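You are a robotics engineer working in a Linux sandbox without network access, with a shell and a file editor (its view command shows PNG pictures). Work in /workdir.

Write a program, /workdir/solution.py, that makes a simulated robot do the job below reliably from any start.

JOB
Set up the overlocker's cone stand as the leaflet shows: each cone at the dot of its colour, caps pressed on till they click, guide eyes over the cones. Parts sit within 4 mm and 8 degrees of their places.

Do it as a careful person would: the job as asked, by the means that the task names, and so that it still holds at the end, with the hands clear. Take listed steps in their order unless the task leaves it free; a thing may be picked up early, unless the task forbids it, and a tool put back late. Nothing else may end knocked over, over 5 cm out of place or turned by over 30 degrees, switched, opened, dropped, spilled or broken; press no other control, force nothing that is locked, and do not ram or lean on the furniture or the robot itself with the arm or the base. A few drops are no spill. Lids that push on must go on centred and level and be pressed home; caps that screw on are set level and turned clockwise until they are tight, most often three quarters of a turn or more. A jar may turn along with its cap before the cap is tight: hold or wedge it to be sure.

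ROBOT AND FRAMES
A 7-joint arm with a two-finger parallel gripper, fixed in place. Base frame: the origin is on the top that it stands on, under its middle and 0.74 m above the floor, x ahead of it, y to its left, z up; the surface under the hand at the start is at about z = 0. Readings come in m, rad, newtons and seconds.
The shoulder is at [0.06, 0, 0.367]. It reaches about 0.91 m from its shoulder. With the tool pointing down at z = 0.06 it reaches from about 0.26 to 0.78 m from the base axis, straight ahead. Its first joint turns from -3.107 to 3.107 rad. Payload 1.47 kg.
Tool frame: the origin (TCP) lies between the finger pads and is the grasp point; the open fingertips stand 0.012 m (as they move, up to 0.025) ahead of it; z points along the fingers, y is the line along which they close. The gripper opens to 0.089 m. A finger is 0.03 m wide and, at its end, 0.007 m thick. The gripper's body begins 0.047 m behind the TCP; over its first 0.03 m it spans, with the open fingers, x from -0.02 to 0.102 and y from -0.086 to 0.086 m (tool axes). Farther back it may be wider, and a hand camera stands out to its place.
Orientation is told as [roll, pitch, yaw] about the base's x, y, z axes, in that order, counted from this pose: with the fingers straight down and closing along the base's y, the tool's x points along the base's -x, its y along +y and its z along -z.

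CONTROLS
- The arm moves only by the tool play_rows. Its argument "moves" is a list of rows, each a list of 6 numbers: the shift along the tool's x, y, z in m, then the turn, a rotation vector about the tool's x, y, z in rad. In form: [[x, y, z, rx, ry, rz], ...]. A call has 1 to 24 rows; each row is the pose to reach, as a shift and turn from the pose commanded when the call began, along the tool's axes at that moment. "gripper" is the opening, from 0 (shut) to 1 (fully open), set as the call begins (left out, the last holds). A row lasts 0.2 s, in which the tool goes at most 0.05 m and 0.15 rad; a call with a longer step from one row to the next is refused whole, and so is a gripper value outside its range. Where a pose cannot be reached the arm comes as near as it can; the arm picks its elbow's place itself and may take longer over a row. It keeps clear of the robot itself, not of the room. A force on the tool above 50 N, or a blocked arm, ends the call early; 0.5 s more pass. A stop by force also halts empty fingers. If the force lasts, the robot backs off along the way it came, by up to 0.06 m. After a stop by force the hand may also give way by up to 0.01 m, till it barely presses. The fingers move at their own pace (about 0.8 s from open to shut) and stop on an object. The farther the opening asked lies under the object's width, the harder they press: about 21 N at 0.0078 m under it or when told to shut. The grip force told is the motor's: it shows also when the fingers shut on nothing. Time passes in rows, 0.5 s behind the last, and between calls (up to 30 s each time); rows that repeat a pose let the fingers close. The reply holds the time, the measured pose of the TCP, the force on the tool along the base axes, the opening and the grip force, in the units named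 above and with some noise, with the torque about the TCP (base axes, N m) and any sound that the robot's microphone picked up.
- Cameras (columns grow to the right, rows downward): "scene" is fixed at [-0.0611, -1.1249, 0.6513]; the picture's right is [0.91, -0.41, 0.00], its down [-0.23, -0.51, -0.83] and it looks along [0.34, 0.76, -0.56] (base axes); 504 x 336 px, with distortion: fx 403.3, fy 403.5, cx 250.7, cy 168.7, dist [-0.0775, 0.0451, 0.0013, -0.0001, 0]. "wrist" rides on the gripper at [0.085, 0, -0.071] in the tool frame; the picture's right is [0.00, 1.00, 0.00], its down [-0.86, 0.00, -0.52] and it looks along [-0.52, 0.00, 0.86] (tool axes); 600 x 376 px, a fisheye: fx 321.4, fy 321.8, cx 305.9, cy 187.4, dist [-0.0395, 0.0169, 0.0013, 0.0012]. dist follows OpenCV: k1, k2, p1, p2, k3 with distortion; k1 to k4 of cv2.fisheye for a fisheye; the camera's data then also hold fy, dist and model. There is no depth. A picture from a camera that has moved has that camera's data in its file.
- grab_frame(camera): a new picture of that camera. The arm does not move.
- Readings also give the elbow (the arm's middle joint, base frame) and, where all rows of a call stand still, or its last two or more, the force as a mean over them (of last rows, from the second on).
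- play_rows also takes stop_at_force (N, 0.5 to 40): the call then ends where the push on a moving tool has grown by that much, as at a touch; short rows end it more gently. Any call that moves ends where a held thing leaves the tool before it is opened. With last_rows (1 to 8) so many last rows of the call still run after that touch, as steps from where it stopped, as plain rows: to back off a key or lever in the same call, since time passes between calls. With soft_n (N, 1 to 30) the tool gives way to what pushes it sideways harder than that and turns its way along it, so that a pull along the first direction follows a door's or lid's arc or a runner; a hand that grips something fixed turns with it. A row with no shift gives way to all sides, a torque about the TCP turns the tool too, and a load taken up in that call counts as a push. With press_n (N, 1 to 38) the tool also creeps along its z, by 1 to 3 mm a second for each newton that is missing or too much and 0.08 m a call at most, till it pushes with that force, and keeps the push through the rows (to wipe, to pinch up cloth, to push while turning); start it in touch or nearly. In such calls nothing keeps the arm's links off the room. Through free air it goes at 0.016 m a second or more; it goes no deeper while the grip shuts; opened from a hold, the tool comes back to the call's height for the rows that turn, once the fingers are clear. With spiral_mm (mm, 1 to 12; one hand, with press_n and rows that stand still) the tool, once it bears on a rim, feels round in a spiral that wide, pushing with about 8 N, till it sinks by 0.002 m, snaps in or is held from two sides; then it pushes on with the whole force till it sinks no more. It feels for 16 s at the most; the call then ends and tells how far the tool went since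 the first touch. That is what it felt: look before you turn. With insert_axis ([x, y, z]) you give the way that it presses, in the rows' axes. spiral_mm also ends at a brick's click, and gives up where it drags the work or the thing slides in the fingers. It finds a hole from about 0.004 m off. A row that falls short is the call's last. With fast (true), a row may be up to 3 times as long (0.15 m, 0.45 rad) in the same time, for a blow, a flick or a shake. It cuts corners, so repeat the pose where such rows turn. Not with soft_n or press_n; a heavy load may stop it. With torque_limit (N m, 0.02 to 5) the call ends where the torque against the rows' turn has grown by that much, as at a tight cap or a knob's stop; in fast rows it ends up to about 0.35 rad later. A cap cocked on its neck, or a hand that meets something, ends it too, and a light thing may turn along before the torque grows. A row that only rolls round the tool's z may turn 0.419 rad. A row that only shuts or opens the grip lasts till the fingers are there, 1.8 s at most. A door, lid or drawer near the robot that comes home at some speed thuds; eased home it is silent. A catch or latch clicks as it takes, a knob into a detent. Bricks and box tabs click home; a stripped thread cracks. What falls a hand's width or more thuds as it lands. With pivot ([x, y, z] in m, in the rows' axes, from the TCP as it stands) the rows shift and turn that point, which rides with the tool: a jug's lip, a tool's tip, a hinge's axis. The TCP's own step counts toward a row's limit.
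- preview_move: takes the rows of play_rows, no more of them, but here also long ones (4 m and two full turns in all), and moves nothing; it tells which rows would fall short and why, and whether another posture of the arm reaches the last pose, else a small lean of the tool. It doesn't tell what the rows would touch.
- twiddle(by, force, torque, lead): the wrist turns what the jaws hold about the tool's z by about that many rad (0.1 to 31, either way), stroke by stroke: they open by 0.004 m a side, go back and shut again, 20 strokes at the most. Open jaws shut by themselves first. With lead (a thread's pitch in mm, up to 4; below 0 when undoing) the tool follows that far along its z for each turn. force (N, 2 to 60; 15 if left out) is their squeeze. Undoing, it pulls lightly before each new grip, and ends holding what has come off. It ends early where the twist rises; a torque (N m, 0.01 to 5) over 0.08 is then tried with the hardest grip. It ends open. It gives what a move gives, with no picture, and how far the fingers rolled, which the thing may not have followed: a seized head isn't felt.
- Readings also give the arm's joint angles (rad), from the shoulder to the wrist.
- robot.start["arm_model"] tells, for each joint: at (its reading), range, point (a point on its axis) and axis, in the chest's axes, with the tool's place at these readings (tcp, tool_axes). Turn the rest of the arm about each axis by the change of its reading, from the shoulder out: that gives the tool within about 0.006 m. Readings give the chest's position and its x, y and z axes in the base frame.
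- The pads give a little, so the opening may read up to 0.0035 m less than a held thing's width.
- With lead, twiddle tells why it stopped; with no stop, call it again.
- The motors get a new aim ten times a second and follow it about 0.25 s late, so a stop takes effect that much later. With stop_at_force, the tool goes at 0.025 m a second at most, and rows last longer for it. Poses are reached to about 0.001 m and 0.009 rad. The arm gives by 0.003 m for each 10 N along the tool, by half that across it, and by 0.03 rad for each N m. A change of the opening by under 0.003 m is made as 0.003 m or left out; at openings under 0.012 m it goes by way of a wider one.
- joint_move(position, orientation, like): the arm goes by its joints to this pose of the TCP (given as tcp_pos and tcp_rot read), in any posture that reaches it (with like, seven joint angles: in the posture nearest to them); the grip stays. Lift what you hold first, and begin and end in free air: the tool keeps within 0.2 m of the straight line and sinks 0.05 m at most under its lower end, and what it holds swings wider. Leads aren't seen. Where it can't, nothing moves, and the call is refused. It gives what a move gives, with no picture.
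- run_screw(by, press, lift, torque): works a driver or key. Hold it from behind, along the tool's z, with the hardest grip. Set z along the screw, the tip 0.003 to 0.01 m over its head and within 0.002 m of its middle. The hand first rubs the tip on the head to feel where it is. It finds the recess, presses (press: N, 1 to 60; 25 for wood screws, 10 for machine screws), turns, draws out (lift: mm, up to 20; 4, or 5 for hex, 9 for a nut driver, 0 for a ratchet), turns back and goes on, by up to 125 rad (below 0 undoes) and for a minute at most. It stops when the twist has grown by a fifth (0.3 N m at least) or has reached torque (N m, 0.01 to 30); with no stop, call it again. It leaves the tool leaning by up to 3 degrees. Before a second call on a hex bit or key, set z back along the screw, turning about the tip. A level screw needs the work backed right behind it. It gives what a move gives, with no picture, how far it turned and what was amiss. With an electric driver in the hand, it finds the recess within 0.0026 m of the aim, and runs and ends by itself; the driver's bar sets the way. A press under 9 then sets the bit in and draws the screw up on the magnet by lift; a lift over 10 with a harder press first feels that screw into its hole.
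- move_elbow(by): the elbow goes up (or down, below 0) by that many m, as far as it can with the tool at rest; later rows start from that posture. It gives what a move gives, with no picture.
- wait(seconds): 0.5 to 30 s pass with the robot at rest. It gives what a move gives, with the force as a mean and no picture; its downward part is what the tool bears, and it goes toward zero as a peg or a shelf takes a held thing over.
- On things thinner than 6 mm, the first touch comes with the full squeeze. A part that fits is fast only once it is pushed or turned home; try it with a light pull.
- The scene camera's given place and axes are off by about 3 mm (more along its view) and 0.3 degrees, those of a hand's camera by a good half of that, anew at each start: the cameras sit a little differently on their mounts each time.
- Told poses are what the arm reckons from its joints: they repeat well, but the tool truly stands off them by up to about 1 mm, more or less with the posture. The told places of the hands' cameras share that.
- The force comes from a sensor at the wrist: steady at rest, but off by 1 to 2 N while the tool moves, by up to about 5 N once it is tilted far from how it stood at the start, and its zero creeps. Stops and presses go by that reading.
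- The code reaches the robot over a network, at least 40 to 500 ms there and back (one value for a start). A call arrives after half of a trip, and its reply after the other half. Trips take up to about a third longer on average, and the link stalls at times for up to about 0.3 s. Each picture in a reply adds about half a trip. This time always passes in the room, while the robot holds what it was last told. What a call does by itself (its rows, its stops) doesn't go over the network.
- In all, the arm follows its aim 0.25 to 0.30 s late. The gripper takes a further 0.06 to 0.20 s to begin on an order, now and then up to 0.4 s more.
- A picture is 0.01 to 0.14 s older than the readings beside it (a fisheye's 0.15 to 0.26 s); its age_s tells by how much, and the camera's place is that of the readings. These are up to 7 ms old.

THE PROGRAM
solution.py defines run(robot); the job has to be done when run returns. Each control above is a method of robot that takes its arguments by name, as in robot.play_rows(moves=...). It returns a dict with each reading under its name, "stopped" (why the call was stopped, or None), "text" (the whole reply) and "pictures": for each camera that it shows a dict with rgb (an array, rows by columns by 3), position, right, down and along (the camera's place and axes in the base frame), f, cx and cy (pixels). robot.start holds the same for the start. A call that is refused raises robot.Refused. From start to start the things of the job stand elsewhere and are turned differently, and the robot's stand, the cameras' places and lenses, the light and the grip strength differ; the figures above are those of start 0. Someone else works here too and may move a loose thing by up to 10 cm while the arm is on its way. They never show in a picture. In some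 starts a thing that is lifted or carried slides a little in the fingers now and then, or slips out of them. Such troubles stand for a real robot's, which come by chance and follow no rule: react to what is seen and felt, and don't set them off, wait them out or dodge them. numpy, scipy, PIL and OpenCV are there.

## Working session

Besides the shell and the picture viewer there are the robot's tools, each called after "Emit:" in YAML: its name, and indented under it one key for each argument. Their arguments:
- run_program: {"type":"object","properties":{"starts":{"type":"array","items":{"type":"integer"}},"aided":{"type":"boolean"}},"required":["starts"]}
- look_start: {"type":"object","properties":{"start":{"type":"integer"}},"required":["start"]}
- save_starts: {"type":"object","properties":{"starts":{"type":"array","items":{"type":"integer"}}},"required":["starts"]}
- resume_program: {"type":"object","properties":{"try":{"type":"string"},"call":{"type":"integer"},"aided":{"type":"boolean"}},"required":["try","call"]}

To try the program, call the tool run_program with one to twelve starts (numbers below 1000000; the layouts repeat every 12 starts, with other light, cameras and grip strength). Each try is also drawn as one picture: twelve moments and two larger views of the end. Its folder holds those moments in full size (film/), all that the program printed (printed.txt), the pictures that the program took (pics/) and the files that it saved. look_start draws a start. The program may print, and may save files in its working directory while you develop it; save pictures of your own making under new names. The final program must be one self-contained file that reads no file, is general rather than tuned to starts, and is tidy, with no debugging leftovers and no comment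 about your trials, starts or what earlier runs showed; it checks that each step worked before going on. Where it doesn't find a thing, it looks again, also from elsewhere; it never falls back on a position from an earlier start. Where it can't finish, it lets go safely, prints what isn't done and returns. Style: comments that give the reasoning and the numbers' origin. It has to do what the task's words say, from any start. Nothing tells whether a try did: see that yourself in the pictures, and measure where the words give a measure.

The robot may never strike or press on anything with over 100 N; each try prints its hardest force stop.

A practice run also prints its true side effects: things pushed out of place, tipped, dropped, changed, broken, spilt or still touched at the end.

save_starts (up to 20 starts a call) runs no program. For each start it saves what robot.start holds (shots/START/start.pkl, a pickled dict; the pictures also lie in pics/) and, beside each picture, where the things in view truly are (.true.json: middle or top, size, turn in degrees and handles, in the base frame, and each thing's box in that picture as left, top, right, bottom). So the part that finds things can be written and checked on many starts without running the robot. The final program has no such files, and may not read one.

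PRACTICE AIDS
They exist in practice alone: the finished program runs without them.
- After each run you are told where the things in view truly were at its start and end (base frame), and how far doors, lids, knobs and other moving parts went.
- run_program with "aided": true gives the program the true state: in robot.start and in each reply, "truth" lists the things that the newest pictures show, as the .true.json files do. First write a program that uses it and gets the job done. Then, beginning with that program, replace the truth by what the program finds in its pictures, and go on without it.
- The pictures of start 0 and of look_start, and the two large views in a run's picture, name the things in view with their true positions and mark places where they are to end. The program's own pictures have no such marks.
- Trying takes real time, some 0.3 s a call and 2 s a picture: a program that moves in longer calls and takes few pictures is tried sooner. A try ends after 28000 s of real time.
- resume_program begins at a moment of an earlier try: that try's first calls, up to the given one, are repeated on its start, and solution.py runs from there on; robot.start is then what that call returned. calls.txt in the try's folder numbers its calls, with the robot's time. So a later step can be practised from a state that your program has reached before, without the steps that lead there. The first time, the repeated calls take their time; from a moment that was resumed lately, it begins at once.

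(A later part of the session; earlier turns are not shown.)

```bash
cd /workdir && cat src/70_planning.py
```

```text
# ---------------------------------------------------------------- planning grasps and routes

class Grip:
    """How a kind of part is held. `floor` is the height over the part's foot of the fingers' lowest corner.
    A tilted finger meets the part's axis at most `rise` above that corner, and `depth` behind its tip."""

    def __init__(self, width, floor, rise, depth=0.0, sides=range(0, 360, 15), squash=0.0, play=0.007):
        self.width, self.floor, self.rise, self.depth, self.sides = width, floor, rise, depth, np.radians(sides)
        # `play` a side to come in, 4 mm a side to let go; 9 mm under the width gives the full grip on a rigid
        # part. Felt holds steadily once it is squashed by 11 mm, which takes 9 N.
        self.open, self.loose, self.squash = width + 2 * play, width + 0.008, squash
        self.shut = width - max(0.009, squash + 0.0025)

    def hold(self, side, tilt):
        """The tool's pose in the part's frame. The fingers' faces stay along the part's axis."""
        along = min(0.015, self.rise / max(abs(np.sin(tilt)), 1e-6))
        point = [np.sign(tilt) * (0.015 - along), 0, fingertip(self.width) - self.depth]
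        axes = hand_turn(side, tilt)
        return pose((self.floor + along * abs(np.sin(tilt)) + self.depth * np.cos(tilt)) * UP - axes @ point, axes)


# Each floor keeps about 2 mm over the table or over the wider part of the thing below.
GRIPS = {"pad": Grip(0.0494, 0.0018, 0.0015, squash=0.011), "holder": Grip(0.0154, 0.0258, 0.003),
         "cone": Grip(0.043, 0.036, 0.015, 0.014), "cap": Grip(0.0158, 0.0045, 0.003),
         "mast": Grip(0.0098, 0.16, 0.015, 0.014, range(0, 360, 90)), "bar": Grip(0.0198, 0.003, 0.004, sides=(0, 180))}
TILTS = (0, -0.2, 0.2, -0.35, 0.35, -0.5, 0.5, -0.65, 0.65, -0.8, -0.95, -1.1, -1.25)
# The hand looks at a part from this far back; a part waits this high over its pin while the hand looks.
APPROACH, HOVER = 0.1, 0.02


def backed(tool, by):
    return tool @ pose((0, 0, -by))


def hull(opening):
    """Points all over the hand, in the tool's frame."""
    return np.vstack([HAND.skin, fingers(opening).skin])


def room(tools, points, obstacles):
    """For each tool pose, how far its points stay from the obstacles, up to 30 mm; none under the table."""
    points = carried(tools, points)
    return np.where(points[..., 2].min(1) > 0.0005, clearance(points, obstacles, 0.03), -1)


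def elbow_room(chain, joints, obstacles):
    """For each posture, how far the forearm stays from the obstacles, up to 45 mm; the table counts as 20 mm
    nearer than it is. The robot itself keeps it off its column."""
    links = chain.links(joints)
    return np.minimum(clearance(links, [thing for thing in obstacles if thing[0] is not COLUMN], 0.1),
                      links[..., 2].min(1) - 0.02) - 0.055


def strain(chain, tools, obstacles=(), slack=0.2):
    """How awkward the arm is at these poses: 0 when easy, infinite out of reach or with the forearm within
    10 mm of something. Past 2.75 rad the elbow is folded shut, under 0.9 it is nearly straight; with joint 6
    below 0 the forearm points back at the column."""
    joints, reached = chain.plain(np.asarray(tools))
    free = elbow_room(chain, joints, obstacles)
    excess = np.maximum([joints[:, 3] - 2.75, 0.9 - joints[:, 3], -0.2 - joints[:, 5], 0.04 - free], 0)
    cost = (2, 2, 1, 25) @ excess + 0.05 * np.abs(joints[:, 6])
    return np.where(reached & (free > 0.01) & (chain.slack(joints) > slack), cost, np.inf)


def ranked(chain, stacks, costs, points, obstacles, least, tried=()):
    """Yields the stacks of tool poses that are in reach and at least that clear: the easy, roomy ones first,
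    and last those that are like a pose `tried` in vain."""
    if not len(stacks):
        return
    stacks = np.asarray(stacks)
    costs = costs + np.maximum(strain(chain, stacks[:, 0], obstacles), strain(chain, stacks[:, -1], obstacles))
    for tool in tried:
        angles = np.linalg.norm(rotvec(stacks[:, 0, :3, :3] @ tool[:3, :3].T), axis=1)
        costs = costs + np.maximum(0, 1 - angles) * (np.linalg.norm(stacks[:, 0, :3, 3] - tool[:3, 3], axis=1) < 0.04)
    queue = sorted((cost, False, index) for index, cost in enumerate(costs) if np.isfinite(cost))
    while queue:
        cost, checked, index = heapq.heappop(queue)
        if checked:
            yield stacks[index]
            continue
        free = room(stacks[index], points, obstacles).min()
        if free > least:
            heapq.heappush(queue, (cost + 40 * max(0.012 - free, 0), True, index))


def grasps(chain, part, obstacles, tried):
    """Stacks of poses from the grasp back along the fingers, which is the way the hand comes in."""
    grip = GRIPS[part.kind]
    choices = list(itertools.product(grip.sides, TILTS))
    stacks = [[backed(part.pose @ grip.hold(*choice), by) for by in np.linspace(0, APPROACH, 5)] for choice in choices]
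    return ranked(chain, stacks, np.abs(choices)[:, 1], hull(grip.open), obstacles, 0.003, tried)


def placings(chain, kind, hold, seat, entry, obstacles, tried=()):
    """Stacks of poses from where the part is let go up to where it hovers over the height `entry`."""
    grip, depth = GRIPS[kind], entry - seat[2, 3]
    # The hole of a squashed pad passes only the pin's thin tip, so a pad is let go on the shoulder.
    low = PIN_SHOULDER - seat[2, 3] if kind == "pad" else 0
    stacks = [[seat @ pose(height * UP, turn(z=side)) @ inverse(hold) for height in np.linspace(low, depth + HOVER, 5)]
              for side in (grip.sides if kind != "bar" else [0])]
    return ranked(chain, stacks, np.zeros(len(stacks)), hull(grip.loose), obstacles, 0.002, tried)


# Where a part that is astray can be pinched: the point, the part's width there, and the turn about x that
# lays the fingers' line across it. A lying holder or cap is wide enough off the table only at its rim.
PINCHES = {"pad": [((0, 0, 0.005), 0.0494, 0)],
           "holder": [((0, 0, 0.033), 0.0154, 0), ((0, 0, 0.001), 0.0322, 0)],
           "cone": [((0, 0, 0.04), 0.043, 0)],
           "cap": [((0, 0, 0.013), 0.0158, 0), ((0, 0, 0.0012), 0.03, 0)],
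           "mast": [((0, 0, 0.17), 0.0098, 0)],
           "bar": [((x, 0, 0.0088), width, roll) for x in (0, -0.075, 0.075)
                   for width, roll in ((0.0198, 0), (0.0177, np.pi / 2))]}
# Turns that leave a part looking the same.
TWINS = {**{kind: [pose(rotation=turn(z=spin)) for spin in np.radians(range(0, 360, 15))] for kind in ROUND},
         "mast": [flip @ pose(rotation=turn(z=spin)) for spin in np.radians(range(0, 360, 90))
                  for flip in (np.eye(4), END_FOR_END)],
         "bar": [np.eye(4)]}
# A part let go at this lean still falls upright: it is half of the lean at which it would topple.
SAFE_LEAN = {"pad": 0.4, "holder": 0.45, "cone": 0.3, "cap": 0.55, "mast": 0, "bar": 0}


def pinches(kind, at, width, roll):
    """Yields (cost, tool pose in the part's frame) for the ways to pinch it there with nothing wider between
    the fingers and the palm clear. A pinch near a finger's edge costs more."""
    # The mast's flat faces hold without the fingertips reaching its axis, which lies only 5 mm over the table.
    tip, short = fingertip(width), 0.003 * (kind == "mast")
    for side, tilt, across, depth in itertools.product((0, np.pi), np.arange(-15, 17) * np.pi / 16,
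                                                       (-0.011, -0.006, 0, 0.006, 0.011), (0.003, 0.007, 0.014)):
        axes = turn(x=roll) @ hand_turn(side, tilt)
        tool = pose(at - axes @ (across, 0, tip - depth + short), axes)
        points = apply(inverse(tool), SHAPES[kind].skin)
        between = points[(np.abs(points[:, 0]) < 0.017) & (points[:, 2] < tip + 0.002)]
        if (np.abs(between[:, 1]).max(initial=0) < width / 2 + 0.0012
                and HAND.distance(points[points[:, 2] < -0.035]).min(initial=1) > 0.005):
            yield 25 * abs(across) + 0.002 / depth, tool


def leanings(kind, tool, rest, points):
    """Yields (cost, tool pose) for setting a part down at the origin, so held and to rest so. The fingers' line
    stays level, so that neither is under the part; the hand's `points` stay 3 mm over the table."""
    line = rest @ tool[:3, 1]
    if np.abs(line[:2]).max() > 0.995:
        for share in (0, -0.5, 0.5, -1, 1) if rest[2, 2] > 0.9 and SAFE_LEAN[kind] else (0,):
            hand = laid(SHAPES[kind], turn(*share * SAFE_LEAN[kind] * line) @ rest, np.zeros(2), 0.001) @ tool
            drop, tilt = max(0, 0.003 - apply(hand, points)[:, 2].min()), np.pi - lean_of(hand)
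            if drop < (0.012 if kind in ROUND else 0.002) and tilt < 1.3:
                yield share ** 2 + drop / 0.012 + tilt ** 2 / 2, shifted(hand, drop * UP)


def pinchings(chain, part, pinch, opening, rest, obstacles, tried):
    """Like `grasps`, for a part that is astray and is to be set down so as to rest so (None: put in its place)."""
    points, found = hull(opening), {}
    for cost, tool in pinches(part.kind, *pinch):
        # Over its place the hand must have the camera on top, to see the stand.
        onward = ([1 - tool[2, 0]] * int(tool[2, 2] < -0.3) if rest is None
                  else [cost for cost, _ in leanings(part.kind, tool, rest, points)])
        for hand in (part.pose @ twin @ tool for twin in TWINS[part.kind] if onward):
            if abs(hand[2, 1]) < 0.35 and hand[2, 2] < -0.3 and hand[2, 3] + (points @ hand[2, :3]).min() > 0.0012:
                found[(hand.round(4) + 0.0).tobytes()] = (
                    cost + min(onward) + 2 * abs(hand[2, 1]) + (np.pi - lean_of(hand)) ** 2 / 2, hand)
    found = sorted(found.values(), key=lambda one: one[0])
    for first in range(0, len(found), 600):
        costs, hands = zip(*found[first:first + 600])
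        stacks = [[backed(hand, by) for by in np.linspace(0, APPROACH, 5)] for hand in hands]
        yield from ranked(chain, stacks, costs, points, obstacles, 0.002, tried)


def wide_open(load):
    """An opening that leaves a round part free to fall upright between the fingers."""
    return 2 * load.part.shape.solids[0].r0 + 0.008 if load.part.kind in ROUND else load.grip.open


def restings(chain, load, rest, spots, obstacles):
    """Stacks of poses for setting a part down at one of the spots: where it is let go, the way back along the
    fingers, and the way down to it."""
    kind, hold, points = load.part.kind, load.hold, hull(wide_open(load))
    # Twins that give the hand the same slope differ only by a turn about the vertical.
    ways = {tuple(hand[2].round(2)): (cost, hand) for twin in TWINS[kind]
            for cost, hand in leanings(kind, inverse(hold @ twin), rest, points)}
    stacks, costs = [], []
    for (rank, spot), yaw, (cost, hand) in itertools.product(enumerate(spots), np.radians(range(0, 360, 30)), ways.values()):
        hand = pose(spot, turn(z=yaw)) @ hand
        stacks.append([hand, backed(hand, 0.03), backed(hand, 0.06), shifted(hand, 0.02 * UP), shifted(hand, 0.04 * UP)])
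        # A lying part is best taken again if it lies across the arm.
        along = abs((hand @ hold)[:3, 0 if kind == "bar" else 2] @ unit(spot - AXIS))
        costs.append(cost + 0.1 * rank + along * (rest[2, 2] < 0.9))
    return ranked(chain, stacks, costs, np.vstack([points, apply(hold, SHAPES[kind].skin)]), obstacles, 0.008)


def draggings(chain, part, opening, obstacles, tried):
    """Stacks of poses for drawing a low part towards more room and easier reach with the fingertips on top of
    it: the stroke's start, half-way down from the part's top to its middle, the stroke's end, and the way in."""
    skin, ways = apply(part.pose, part.shape.skin), circle((0, 0, 0), 1, 0.5)[0]
    now, then = np.split(clearance(skin + np.r_[[0 * UP], 0.03 * ways][:, None], obstacles, 0.03), [1])
    awkward = np.abs(np.linalg.norm(part.middle + 0.03 * ways - AXIS, axis=1) - 0.47)
    tips, stacks, costs = Grip(opening, (skin[:, 2].max() - part.middle[2]) / 2, 0.002), [], []
    for way, side, tilt in itertools.product(np.flatnonzero(then >= now), tips.sides[::2], (0, -0.35, 0.35, -0.65, -0.95)):
        start = shifted(tips.hold(side, tilt), part.middle)
        stacks.append([start, shifted(start, 0.05 * ways[way])] + [backed(start, by) for by in (0.03, 0.06, APPROACH)])
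        # The fingers' line is best across the axis of a part that can roll.
        costs.append(10 * awkward[way] - 60 * then[way] + abs(tilt) / 2 + abs(start[:3, 1] @ part.pose[:3, 2]))
    return ranked(chain, stacks, costs, hull(opening), obstacles, 0.002, tried)


def exists(stacks):
    return next(stacks, None) is not None


def route(arm, goal, points, obstacles):
    """Poses from where the hand is to the goal: up, across and down, as low as is clear by 20 mm (or nearly by
    as much as the two ends are). Near the arm's column and at full stretch it goes up on a slant, and if need
    be the hand comes more upright as it does."""
    start, end = polar(arm.aim), polar(goal)
    ends = room([arm.aim, goal], points, obstacles)
    need = min(0.02, ends.min() - 0.2 * abs(ends.min()))
    heights = np.arange(max(start[2], end[2]), 0.46, 0.04) if ends[1] > 0 else []
    for lean, height, (near, far) in itertools.product((1, 0.3), heights, ((0.27, 0.8), (0.36, 0.65), (0.42, 0.52))):
        tops = [np.r_[corner[0], np.clip(corner[1], near, far), height, corner[3], lean * corner[4:]]
                for corner in (start, end)]
        corners = [start] + tops + [end]
        checked = curved(corners, 0.015) + [goal]
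        if (room(checked, points, obstacles).min() >= need
                and np.isfinite(strain(arm.chain, checked[:2:-3] or [goal], obstacles, 0.1)).all()):
            return curved(corners) + [goal]


def overlook(target, side, further, height=0.42):
    """A pose whose camera looks down at a place from that height: from straight above at middle distance,
    from further out near the arm's column, from further in at the end of its reach."""
    out = (target - AXIS)[:2]
    azimuth, distance = heading(out), np.linalg.norm(out)
    radius = min(max(0.3 + 0.42 * distance, distance) + further, 0.74)
    axes = hand_turn(azimuth + side, np.arctan2(radius - distance, height) * np.cos(side) - 0.54 * np.cos(side / 2))
    return pose(from_polar(azimuth, radius, height, 0)[:3, 3] - axes @ CAMERA_AT, axes)
```

```bash
cd /workdir && sed -n 1,330p src/80_job.py
```

```text
# ---------------------------------------------------------------- the job

TRIES = 7
# How far past its place a part is lowered to feel its seat. Of the mast's length in the fingers the least is known.
OVERRUN = {"pad": 0, "holder": 0.004, "cone": 0.004, "cap": 0.004, "mast": 0.02, "bar": 0.008}


def name_of(step):
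    kind, pin = step
    return kind if pin is None else f"{kind} on pin {pin + 1}"


class Job:
    def __init__(self, robot):
        self.arm, self.bench, self.load = Arm(robot), Bench(), None
        self.setbacks = (Setback, robot.Refused)
        # The steps finished, and the tool poses at which the present step has failed.
        self.done, self.tried = [], []

    # ------------------------------------------------------------ getting about

    def hull(self, opening=0.0):
        points = hull(max(self.arm.width, opening))
        return np.vstack([points, apply(self.load.hold, self.load.part.shape.skin)]) if self.load else points

    def travel(self, stacks, opening=None):
        """Goes to the last pose of the first stack that the arm gets to. A twisted arm is unwound first, with
        a part in the hand only if it has to be."""
        if self.arm.twisted() and not self.load:
            self.unwind()
        for stack in itertools.islice(stacks, 10):
            if self.follow(stack, opening) or (self.arm.twisted() and self.unwind() and self.follow(stack, opening)):
                return stack
        return None

    def follow(self, stack, opening=None):
        """Goes to the stack's last pose, if there is a clear route that the robot can follow. True if the
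        forearm also clears the rest of the stack from the posture in which the arm then finds itself."""
        arm, things = self.arm, self.bench.things()
        options = {} if opening is None else {"gripper": share_of(opening)}
        path = route(arm, stack[-1], self.hull(opening or 0.0), things)
        if not (path and arm.allows(path + list(stack[::-1]))):
            note("no route", path is None, polar(stack[-1]))
            return False
        for first in range(0, len(path), 9):
            if not arm.play(path[first:first + 9], rest=2 * (first + 9 >= len(path)), **options):
                raise Setback("the arm stopped on its way" if arm.holds() or not self.load else "the part slipped out")
            self.straighten()
        ahead = arm.chain.solve(np.asarray(stack), np.tile(arm.joints, (len(stack), 1)), upright=0)[0]
        note("elbow room %.3f" % elbow_room(arm.chain, ahead, things).min())
        return elbow_room(arm.chain, ahead, things).min() > 0.003

    def swing(self, goal):
        """Goes by the joints to the elbow-up posture of a pose, if the hand stays 15 mm clear of everything."""
        arm = self.arm
        plain = arm.chain.plain(goal[None])[0][0]
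        way = arm.chain.forward(np.linspace(arm.joints, plain, 25))[0]
        note("swing", arm.joints.round(2), plain.round(2), room(way, self.hull(), self.bench.things()).min())
        return room(way, self.hull(), self.bench.things()).min() > 0.015 and arm.swing_to(goal, plain)

    def straighten(self):
        """Where the upper arm stands upright, rows let the elbow drift aside, and the plans assume that it is
        on top. Caught early, a move by the joints brings it back while the hand strays by only 1 or 2 cm."""
        arm, goal = self.arm, self.arm.aim
        if abs(arm.joints[2]) > 0.6:
            if not self.swing(goal):
                arm.raise_elbow()
            arm.go(goal, rest=0)

    def unwind(self):
        """Brings the arm to its plainest posture, high over everything."""
        for height, lean in ((0.36, 0), (0.36, 1), (0.45, 0)):
            azimuth, _, _, side, tilt, _ = polar(self.arm.aim)
            if (self.follow([from_polar(azimuth, 0.45, height, side, lean * tilt)])
                    and self.swing(from_polar(azimuth, 0.45, height, 0))):
                return True
        return False

    def withdraw(self, by=0.06):
        """Leaves the table straight up or back along the fingers, whichever has more room."""
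        arm = self.arm
        start = shifted(arm.aim, 0.004 * UP)
        ways = [[start] + straight(start, end, 0.02) for end in (backed(start, by), shifted(start, by * UP))]
        return arm.play(max(ways, key=lambda way: min(room(way[1:], self.hull(), self.bench.things()).min(), 0.01)
                            - np.isinf(strain(arm.chain, way[-1:])[0])))

    # ------------------------------------------------------------ looking

    def look(self):
        arm, load = self.arm, self.load
        view = View(arm.picture("wrist"), [(fingers(arm.width), arm.tool)])
        view.pose = view.told @ self.bench.mount
        if load:
            view.hand.append((load.part.shape, arm.tool @ load.hold))
        return view

    def tour(self, places, sides=(0.0,)):
        """Yields pictures from above of these places, with the camera turned to each of the sides in turn. Wide
        open, the fingers hide the least. Where the elbow has no room behind the column, it looks from further out."""
        for place, side in zip(places, itertools.cycle(sides)):
            poses = ([overlook(place, side * share, further)] for further in (0, 0.1) for share in (1, 0.5, 0))
            if self.travel(poses, FULL_OPENING) is not None:
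                yield self.look()

    def view_stand(self):
        """Two pictures of the stand from opposite sides. Where it is not, it is looked for: in the fixed
        camera's picture, and then by a fan of views round the arm."""
        arm, bench = self.arm, self.bench
        here = polar(arm.aim)[0]
        fan = sorted(np.arange(-2.1, 2.2, 0.7), key=lambda azimuth: abs(azimuth - here))
        others = itertools.chain([None], self.tour(from_polar(azimuth, 0.45, 0, 0)[:3, 3] for azimuth in fan))
        views = []
        for other in others:
            if bench.stand is None or views:
                scene = View(arm.picture("scene"))
                if not bench.find_stand([scene] + ([other] if other else views or [self.look()])):
                    continue
            views = list(self.tour([bench.stand[:3, 3]] * 2, (-1.6, 1.6)))
            # The fixed camera's 0.3 degrees come to 20 mm on the table, so these views may have to find it anew.
            for anew in (False, True):
                if (not anew or bench.find_stand(views)) and any([bench.sight_stand(view) for view in views]):
                    return views
        raise Setback("the stand is not to be seen")

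    def along_stand(self, places):
        """Places along the row of pins, on both sides of which the parts lie; the nearer end comes first."""
        places = [apply(self.bench.stand, (u, -0.02, 0)) for u in places]
        ends = [np.linalg.norm(place - self.arm.aim[:3, 3]) for place in (places[0], places[-1])]
        return places if ends[0] < ends[1] else places[::-1]

    def survey(self):
        bench = self.bench
        self.unwind()
        views = self.view_stand()
        # A view takes in about 0.3 m to either side; four of them cover a metre of table twice over.
        for view in self.tour(self.along_stand((-0.34, -0.12, 0.12, 0.34))):
            bench.sight_stand(view)
            views.append(view)
        for view in views:
            view.pose = view.told @ bench.mount
        bench.read_stand(views)
        if np.isnan(bench.hues).any() or any(same_hue(*pair) for pair in itertools.combinations(bench.hues, 2)):
            raise Setback("the dots' colours are not clear")
        bench.find_missing(views, bench.stand[:3, 3], 0.55)
        self.hunt()
        bench.homes = [part.pose[:3, 3] * [1, 1, 0] for part in bench.loose]

    def hunt(self):
        """Looks for missing parts, upright or not: round where they were last, then all over the table, each
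        time from a new side. The longer it takes, the less clear a find has to be."""
        bench, views = self.bench, []
        for side, near, least in ((0.0, True, 0.8), (1.5, True, 0.74), (0.0, False, 0.72), (-1.2, False, 0.62)):
            note("missing", {kind: bench.missing(kind) for kind in COUNT if bench.missing(kind)})
            if not any(map(bench.missing, COUNT)):
                bench.gaps = []
                return
            if near:
                # Two views 0.22 m apart tell a part's height to about a millimetre.
                gaps = bench.gaps[-2:]
                places = [place + turn(z=heading(place - AXIS) + side) @ (0, aside, 0)
                          for place in gaps for aside in (-0.11, 0.11)]
                areas = [(place, 0.3) for place in gaps]
            else:
                places, areas = self.along_stand((-0.45, -0.23, 0, 0.23, 0.45)), [(bench.stand[:3, 3], 0.7)]
            new = list(self.tour(places, (side - 0.5, side + 0.5)))
            views += new
            bench.review(new)
            for middle, reach in areas:
                bench.find_missing(views, middle, reach, least)

    # ------------------------------------------------------------ taking a part

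    def take(self, part, grip, stacks):
        """Grasps the part by the first of the stacks that the hand gets to, and lifts it. False if there is none."""
        arm, bench = self.arm, self.bench
        stack = self.travel(stacks, grip.open)
        if stack is None:
            return False
        note("== fetch", part.kind, part.pose[:3, 3], polar(stack[0]), "astray" if part.astray else "")

        # Someone may have moved things meanwhile: the part is checked, and at a first try its neighbours too.
        view, planned = self.look(), part.pose
        near = [other for other in bench.loose if other is not part and not self.tried
                and np.linalg.norm(other.middle - part.middle) < 0.15 and bench.in_plain_view(other, view, 11)]
        self.tried.append(stack[0])
        if not all([bench.recheck(one, [view]) for one in [part] + near]):
            raise Setback("a part is not where it was")
        goal = part.pose @ inverse(planned) @ stack[0]
        reached = arm.go(backed(goal, 0.05), rest=0) and arm.feel(goal, 4)
        if part.astray and not reached and gap(arm.tool, goal)[0] < 0.004:
            # Its height is less sure: the fingers may touch the table just short of the goal.
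            arm.go(shifted(arm.tool, 0.002 * UP))
        elif not reached or gap(arm.tool, goal)[0] > 0.003:
            self.withdraw(0.1)
            bench.lose(part)
            raise Setback("the hand did not get down to the part")

        arm.grip(grip.shut)
        # The opening reads within 3.5 mm of a held part's width; a crooked pinch makes it wider.
        least, most = grip.width - grip.squash - 0.0035, grip.width + 0.0035
        if not arm.holds() or not least < arm.width < most + 0.004 * part.astray:
            arm.grip(grip.open)
            self.withdraw(0.1)
            bench.lose(part)
            raise Setback("the fingers did not shut on the part")
        self.tried.pop()
        bench.loose.remove(part)
        self.load = Load(part, arm.tool, grip)
        in_block = part.kind == "mast" and not part.astray
        if not ((not in_block or arm.go(shifted(arm.aim, BLOCK_TOP * UP), 0.005)) and self.withdraw() and arm.holds()):
            raise Setback("the part did not come up with the hand")
        return True

    def fetch(self, step):
        """Takes the nearest part that suits the step, by a grasp with which it can also be put in its place."""
        arm, bench, (kind, pin) = self.arm, self.bench, step
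        seat = bench.stand @ bench.seat(step)
        for shifts in range(4):
            parts = [part for part in bench.all(kind) if kind != "cone" or same_hue(part.hue, bench.hues[pin])]
            parts.sort(key=lambda part: np.linalg.norm(part.middle - seat[:3, 3]))
            for part in parts:
                others, grip = bench.things(part), GRIPS[kind]
                if not part.astray:
                    stacks = grasps(arm.chain, part, others, self.tried)
                elif kind == "mast" and (shifts or part.doubt is LIES and part.middle[2] < 0.007 and part.merit > 0.8):
                    # It cannot stand on the table, so it goes to its socket from where it lies flat and in plain view.
                    stacks = pinchings(arm.chain, part, PINCHES[kind][0], grip.open, None, others, self.tried)
                else:
                    continue
                if self.take(part, grip, (stack for stack in itertools.islice(stacks, 200) if exists(placings(
                        arm.chain, kind, Load(part, stack[0], grip).hold, seat, ENTRIES[kind], others)))):
                    return
            neighbours = [other for other in bench.loose if other.kind not in (kind, "block", "mast")
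                          and any(np.linalg.norm(other.middle - part.middle) < 0.12 for part in parts)]
            if shifts == 3 or not (any(map(self.shift, parts + neighbours)) or any(map(self.drag, parts))):
                break
        raise Setback(f"no {kind} is to be seen where the hand can take it")

    def shift(self, part):
        """Moves a part that is astray or hemmed in to an open place: upright if the hand can turn it that far,
        else resting so that it can next time. False if the hand finds no way to take it."""
        chain, others, spots = self.arm.chain, self.bench.things(part), self.bench.free_spots(part)
        # In a narrow gap the fingers make do with 3 mm a side, three times the error of the part's place.
        for rest, play, pinch in itertools.product(RESTS[part.kind], (0.007, 0.003), PINCHES[part.kind]):
            grip = Grip(pinch[1], pinch[0][2], 0, squash=GRIPS[part.kind].squash, play=play)
            stacks = itertools.islice(pinchings(chain, part, pinch, grip.open, rest, others, self.tried), 30)
            if self.take(part, grip, (stack for stack in stacks
                                      if exists(restings(chain, Load(part, stack[0], grip), rest, spots, others)))):
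                self.set_down()
                self.hunt()
                return True
        return False

    def drag(self, part):
        """Draws a part that no pinch reaches away from what it lies against. A tall, upright one would topple."""
        arm, bench = self.arm, self.bench
        # Fingertips 26 mm apart sit 4 mm deep astride a lying cone, so that it cannot roll out from under them.
        low, opening = part.astray or part.kind in ("pad", "bar"), 0.026 * (part.kind == "cone")
        stack = self.travel(draggings(arm.chain, part, opening, bench.things(part), self.tried), opening) if low else None
        if stack is None:
            return False
        note("== drag", part.kind, part.middle, polar(stack[0]), (stack[1] - stack[0])[:3, 3])
        self.tried.append(stack[0])
        if bench.recheck(part, [self.look()]):
            if not arm.feel(stack[0], step=0.003):
                # The arm gives by 0.3 mm for each newton, so 1.5 mm past the touch it bears down with about 5 N.
                arm.go(shifted(arm.aim, -0.0015 * UP), rest=0)
                arm.feel(shifted(arm.aim, (stack[1] - stack[0])[:3, 3]), 15)
            self.withdraw()
            bench.lose(part)
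        self.hunt()
        return True

    # ------------------------------------------------------------ setting a part down

    def hover(self, seat, entry):
        """Brings the part over its place. Gives the tool's pose at which it is to be let go."""
        arm, load = self.arm, self.load
        stack = self.travel(placings(arm.chain, load.part.kind, load.hold, seat, entry, self.bench.things()))
        if stack is None or not arm.holds():
            raise Setback("the part could not be brought to its place")
        note("== place", load.part.kind, seat[:3, 3], polar(stack[0]), "foot", (stack[0] @ load.hold)[2, 3])
        return stack[0]

    def peck(self, low):
        """Taps about the place until the part sinks, each time where the hole is now likeliest. The mast has
        play and is held far from its foot, so it would follow a spiral rather than slide under it."""
        arm, hold = self.arm, self.load.hold
        level, spots = arm.tool[2, 3], grid(0.004, 0.0002)
        # The aim is good to about 1.2 mm, and the holes have 0.4 mm of play.
        chance = np.exp(-(spots ** 2).sum(1) / (2 * 0.0012 ** 2))
        for _ in range(40):
            missed = (arm.tool @ hold - low @ hold)[:3, 3] * [1, 1, 0]
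            note("peck", missed * 1e3, (arm.tool[2, 3] - level) * 1e3)
            chance *= 1 - 0.9 * np.exp(-((spots - missed) ** 2).sum(1) / (2 * 0.0004 ** 2))
            above = shifted(low, spots[chance.argmax()] + (level + 0.002 - low[2, 3]) * UP)
            arm.play([shifted(arm.aim, 0.002 * UP), above])
            arm.feel(shifted(above, -0.006 * UP), step=0.0015)
            if arm.tool[2, 3] < level - 0.0025 or not arm.holds():
                return True
        return False

    def lower(self, low, entry, catch):
        """Lowers the part from over its place to the tool's pose `low`. It can catch as far down as the height
        `catch`; there the hand feels round for the hole. If it finds none, the part is lifted off again."""
        arm, load, kind = self.arm, self.load, self.load.part.kind
        foot = (low @ load.hold)[2, 3]
        over = shifted(low, (entry + HOVER - foot) * UP)
        # A part that has slid down in the fingers meets its seat that much sooner. So any touch that comes
        # well below the last catch will do: from there the part can only sink home.
        past = catch - foot - min(0.014, 0.4 * (catch - foot))
        arm.go(over, rest=0)
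        for attempt in range(7):
            if not arm.holds():
                raise Setback("the part slipped out")
            end = shifted(arm.aim, (low[2, 3] - OVERRUN[kind] - arm.aim[2, 3]) * UP)
            slow = min(arm.aim[2, 3] - low[2, 3] - (catch - foot - 0.006), arm.aim[2, 3] - end[2, 3])
            if (slow < 0.002 or arm.feel(shifted(arm.aim, -slow * UP), step=0.002)) and arm.aim[2, 3] > end[2, 3] + 0.001:
                arm.feel(end)
            note("foot", (arm.tool @ load.hold - low @ load.hold)[:3, 3] * 1e3)
            level = arm.tool[2, 3]
            if level - low[2, 3] < 0.005:
                break
            # A stop comes late, and the catch may have given way meanwhile.
            arm.feel(shifted(arm.aim, -0.005 * UP), step=0.001)
            if arm.tool[2, 3] < level - 0.003:
                continue
            if level - low[2, 3] < past:
                break
            if kind in ROUND and attempt < 4:
```

```bash
cd /workdir && sed -n 330,521p src/80_job.py; cat src/50_arm.py; cat src/00_head.py
```

```text
            if kind in ROUND and attempt < 4:
                arm.press_down(5, 3, spiral_mm=4)
                note("spiral", (arm.tool @ load.hold - low @ load.hold)[:3, 3] * 1e3)
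                if arm.tool[2, 3] - low[2, 3] < 0.005:
                    break
            elif not self.peck(low):
                break
        # Nothing guides a mast or a bar that is let go in the air: they must have met their seat.
        if arm.tool[2, 3] - low[2, 3] < past and (kind in ROUND or arm.tool[2, 3] > end[2, 3] + 0.0012):
            return True
        arm.go(shifted(arm.aim, (over[2, 3] - arm.aim[2, 3]) * UP), 0.01)
        return False

    def release(self, entry):
        """Opens a little, and rises till the fingers are over the pin and the part."""
        arm, load = self.arm, self.load
        foot = (arm.tool @ load.hold)[:3, 3]
        self.load = None
        self.bench.gaps.append(foot)
        arm.grip(load.grip.loose)
        # A pad springs round and slides down. If the fingers still find it, they work it over the shoulder.
        for _ in range(3 * (load.part.kind == "pad")):
            arm.grip(load.grip.shut)
            note("stuck", arm.holds())
            if not arm.holds():
                break
            arm.press_down(5, 3, spiral_mm=2)
            arm.grip(load.grip.loose)
        arm.go(shifted(arm.aim, max(entry + HOVER - foot[2], 0.06) * UP), 0.02, rest=2)

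    def place(self, step):
        bench, entry = self.bench, ENTRIES[step[0]]
        for _ in range(3):
            planned = bench.stand
            low = self.hover(planned @ bench.seat(step), entry)
            view = self.look()
            if not bench.sight_stand(view):
                raise Setback("the stand is not where it was")
            # The camera shares the arm's error in this posture, so the stand as seen from here is what counts.
            here = fit([view], STAND, bench.stand, RECKONING, bench.on_stand(), reaches=(3, 2, 1.5)).pose
            mouth = (*bench.seat(step)[:2, 3], entry)
            off = apply(here, mouth) - apply(planned, mouth)
            note("pin off", off * 1e3)
            reached = self.lower(shifted(low, off * [1, 1, 0]), entry, CATCHES[step[0]])
            bench.loosen(0.0002)
            if reached:
                break
        else:
            raise Setback("the part does not go into its place")
        self.release(entry)
        view = self.look()
        bench.sight_stand(view, [(SHAPES[step[0]], bench.stand @ bench.seat(step))])
        if not self.accept(step, [view]):
            raise Setback("the part is not to be seen in its place")

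    def accept(self, step, views):
        where = self.bench.seated(step, views)
        if where is not None:
            self.bench.mounted[step], self.bench.gaps = where, []
        return where is not None

    def press(self, step):
        """Presses a cap home with the shut fingertips, straight down, harder and harder till it clicks."""
        arm, bench = self.arm, self.bench
        top = apply(bench.stand @ bench.seat(step), CAP_HEIGHT * UP) + fingertip(0) * UP
        stacks = [[pose(top + rise * UP, hand_turn(side)) for rise in (0, 0.03)] for side in np.radians(range(0, 360, 30))]
        stack = self.travel(ranked(arm.chain, stacks, np.zeros(len(stacks)), hull(0), bench.things(step), 0.002), 0.0)
        if stack is None:
            raise Setback("the hand does not get over the cap")
        note("== press", step)
        arm.go(shifted(stack[0], 0.009 * UP))
        arm.feel(shifted(stack[0], -0.001 * UP), step=0.002)
        note("cap top", (arm.tool - stack[0])[:3, 3] * 1e3)
        # Push fits take 5 to about 35 N; 38 N is the most that the robot presses with.
        for force in (14, 26, 38):
            if arm.clicks:
                break
            arm.press_down(force, 7)
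            note("pressed", force, (arm.tool - stack[0])[:3, 3] * 1e3, arm.clicks)
        arm.go(stack[-1], 0.02)
        if not arm.clicks:
            raise Setback("the cap did not click")

    # ------------------------------------------------------------ when things go wrong

    def set_down(self):
        """Sets the part in the hand down in the open, in the handiest way of resting that the hand can give it."""
        arm, bench, load = self.arm, self.bench, self.load
        part, spots = load.part, bench.free_spots()
        stack = self.travel(itertools.chain.from_iterable(itertools.islice(
            restings(arm.chain, load, rest, spots, bench.things()), 4) for rest in RESTS[part.kind]))
        if stack is None or not arm.holds():
            raise Setback("the part could not be set down")
        note("== set down", part.kind, stack[0][:3, 3], polar(stack[0]), lean_of(stack[0] @ load.hold))
        arm.feel(stack[0], step=0.003)
        where = arm.tool @ load.hold
        part = Part(part.kind, laid(part.shape, where[:3, :3], apply(where, part.shape.centre)), doubt=LIES)
        self.load = None
        bench.loose.append(part)
        arm.grip(wide_open(load))
        self.withdraw(0.08)
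        # How it came to rest has to be seen. Only a bar on its end is too tall and thin to be spotted.
        if part.middle[2] < 0.1:
            bench.lose(part)

    def put_back(self):
        """Empties the hand: a part that is still in it is set down, the mast where it was taken from."""
        arm, load = self.arm, self.load
        if load and not arm.holds():
            self.let_go()
        elif load and load.part.kind == "mast" and not load.part.astray:
            if not self.lower(self.hover(load.part.pose, BLOCK_TOP), BLOCK_TOP, BLOCK_TOP):
                raise Setback("the mast does not go back into its block")
            self.release(BLOCK_TOP)
        elif load:
            self.set_down()

    def let_go(self):
        """Opens where the hand is, and rises over the pins. A part is first lowered onto whatever is under it."""
        arm, load = self.arm, self.load
        if arm.holds():
            arm.feel(shifted(arm.aim, -apply(arm.aim, self.hull())[:, 2].min() * UP))
        self.load = None
        self.bench.gaps.append(apply(arm.tool @ load.hold, load.part.shape.centre))
        arm.grip(load.grip.loose)
        arm.go(shifted(arm.aim, max(0.05, PIN_TOP + 0.05 - arm.aim[2, 3]) * UP), 0.02)

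    def recover(self, step):
        """Takes stock with an empty hand: where the stand is, whether the part is on it, where the others are.
        Parts that have fallen over are set up again before they get in the way."""
        bench, kind = self.bench, step[0]
        self.put_back()
        self.unwind()
        views = self.view_stand()
        seat = (bench.stand @ bench.seat(step))[:2, 3]
        if step not in bench.mounted and any(np.linalg.norm(place[:2] - seat) < 0.04 for place in bench.gaps):
            self.accept(step, views)
        bench.review(views)
        self.hunt()
        # A part that is nowhere on the table may have dropped onto a pin.
        for other in STEPS:
            if other[0] == kind and other not in bench.mounted and bench.missing(kind):
                self.accept(other, views)
        for _ in range(3):
            if not any(map(self.shift, [part for part in bench.loose if part.astray and part.kind != "mast"])):
                break

    def persist(self, what, action, recovery=None):
        for attempt in range(TRIES):
            try:
                if attempt and recovery:
                    recovery()
                return action()
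            except self.setbacks as why:
                print(f"{what}: {why}")
                note("!! setback", what, why)
        raise Setback(f"{what} failed {TRIES} times")

    def carry_out(self, step):
        if step not in self.bench.mounted:
            self.arm.clicks = 0
            self.fetch(step)
            self.place(step)
        if step[0] == "cap" and not self.arm.clicks:
            self.press(step)

    def assemble(self):
        self.persist("survey", self.survey)
        for step in STEPS:
            self.tried = []
            self.persist(name_of(step), lambda: self.carry_out(step), lambda: self.recover(step))
            self.done.append(step)
        # All else is held by the caps or holds the bar, and is partly out of sight by now.
        views = self.view_stand()
        self.done = [step for step in STEPS if step[0] not in ("cap", "bar") or self.bench.seated(step, views) is not None]


def run(robot):
    robot = Spy(robot)
    job = Job(robot)
    try:
        job.assemble()
    except job.setbacks as why:
        print(f"Giving up: {why}")
        with contextlib.suppress(*job.setbacks):
            job.put_back()
        with contextlib.suppress(*job.setbacks):
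            if job.load:
                job.let_go()
            job.unwind()
    left = [name_of(step) for step in STEPS if step not in job.done]
    print("Not done: " + ", ".join(left) if left else "The cone stand is set up.")
# ---------------------------------------------------------------- moving the arm

class Setback(Exception):
    """A step did not work out; the job goes on with another look and another try."""


class Arm:
    """The robot's calls, with the last readings and the pose last commanded, from which rows count."""

    def __init__(self, robot):
        self.robot, self.chain = robot, Chain(robot.start)
        self.clicks = 0
        self._read(robot.start, None)

    def _read(self, reply, aim):
        self.reply, self.joints, self.width = reply, np.array(reply["joint angles"]), reply["width"]
        self.clicks += any(sound in str(reply.get("heard")) for sound in ("snap", "click"))
        self.tool = pose(reply["tcp_pos"], Rotation.from_euler("xyz", reply["tcp_rot"]).as_matrix() @ DOWN)
        # Poses are reached to 1 mm and 0.009 rad. A wider gap means that the robot has given up the aim or
        # that the reckoning has drifted.
        if aim is None or reply["stopped"] or np.any(np.array(gap(aim, self.tool)) > (0.0013, 0.009)):
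            aim = self.tool
        self.aim = aim

    def rows(self, poses):
        local = inverse(self.aim) @ np.asarray(poses)
        spins = rotvec(local[:, :3, :3])
        # Past half a turn a rotation vector flips; the one that goes on the same way round is wanted.
        for before, spin in zip(spins, spins[1:]):
            if np.linalg.norm(spin - before) > np.pi:
                spin -= 2 * np.pi * unit(spin)
        return np.c_[local[:, :3, 3], spins].tolist()

    def play(self, poses, rest=1, **options):
        """Goes through the poses and stays for `rest` more rows. False if the robot stopped on the way."""
        poses = list(poses) + [poses[-1]] * rest
        while poses:
            # 18 rows of 0.12 rad stay well under half a turn, near which rotation vectors are touchy.
            some, poses = poses[:18], poses[18:]
            self._read(self.robot.play_rows(moves=self.rows(some), **options), some[-1])
            if self.reply["stopped"]:
                return False
        return True

    def go(self, goal, step=0.04, **options):
        return self.play(straight(self.aim, goal, step), **options)

    def feel(self, goal, force=3.0, step=0.004):
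        """Creeps to the goal, and stops at a touch. True if nothing was in the way. A stop comes about a
        row late, so the step is also how far the tool pushes on."""
        start, way = self.aim, unit(goal[:3, 3] - self.aim[:3, 3])
        free = self.go(goal, step, rest=0, stop_at_force=force)
        on_line = pose(start[:3, 3] + way * (way @ (self.tool - start)[:3, 3]), goal[:3, :3])
        if not free and np.all(np.array(gap(on_line, self.tool)) < (0.003, 0.02)):
            self.aim = on_line
        return free

    def press_down(self, force, rows, **options):
        self.play([self.aim] * rows, press_n=force, insert_axis=(-self.aim[2, :3]).tolist(), **options)

    def grip(self, opening):
        self.play([self.aim], gripper=share_of(opening))

    def holds(self):
        """Whether the fingers press on something other than each other."""
        return self.reply["grip_force"] > 1.5 and self.width > 0.004

    def allows(self, poses):
        """The robot's own word on reach and on meeting itself."""
        poses = np.asarray(poses)
        some = poses[np.unique(np.linspace(0, len(poses) - 1, 24).round().astype(int))]
        return "would fall short" not in self.robot.preview_move(moves=self.rows(some))

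    def twisted(self):
        """Whether the elbow has swung far aside, or the wrist has flipped on passing its straight position."""
        return abs(self.joints[2]) > 1 or abs(self.joints[4] - self.chain.plain(self.aim[None])[0][0, 4]) > 1.8

    def swing_to(self, goal, posture):
        angles = Rotation.from_matrix(goal[:3, :3] @ DOWN).as_euler("xyz")
        try:
            self._read(self.robot.joint_move(position=goal[:3, 3].tolist(), orientation=angles.tolist(),
                                             like=posture.tolist()), goal)
        except self.robot.Refused:
            return False
        return not self.reply["stopped"]

    def raise_elbow(self):
        self._read(self.robot.move_elbow(by=0.2), self.aim)

    def picture(self, camera):
        return self.robot.grab_frame(camera=camera)["pictures"][camera]


def share_of(opening):
    return float(np.clip(opening / FULL_OPENING, 0, 1))


"""Sets up the overlocker's cone stand in the leaflet's order: on each of the four pins a felt pad, a holder,
the cone of the dot's colour and a cap pressed on till it clicks; then the mast, and on it the guide bar.

Things are found by fitting their known shapes to the edges in pictures, mostly those of the hand's camera.
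Grasps and routes are planned against the same shapes. Each part is looked at just before it is taken, lowered
by feel, and looked at again in its place. After a setback the robot takes stock anew and tries again.

Lengths are in m, angles in rad and forces in N. A pose is a 4 x 4 matrix in the base frame unless told otherwise.
"""
```

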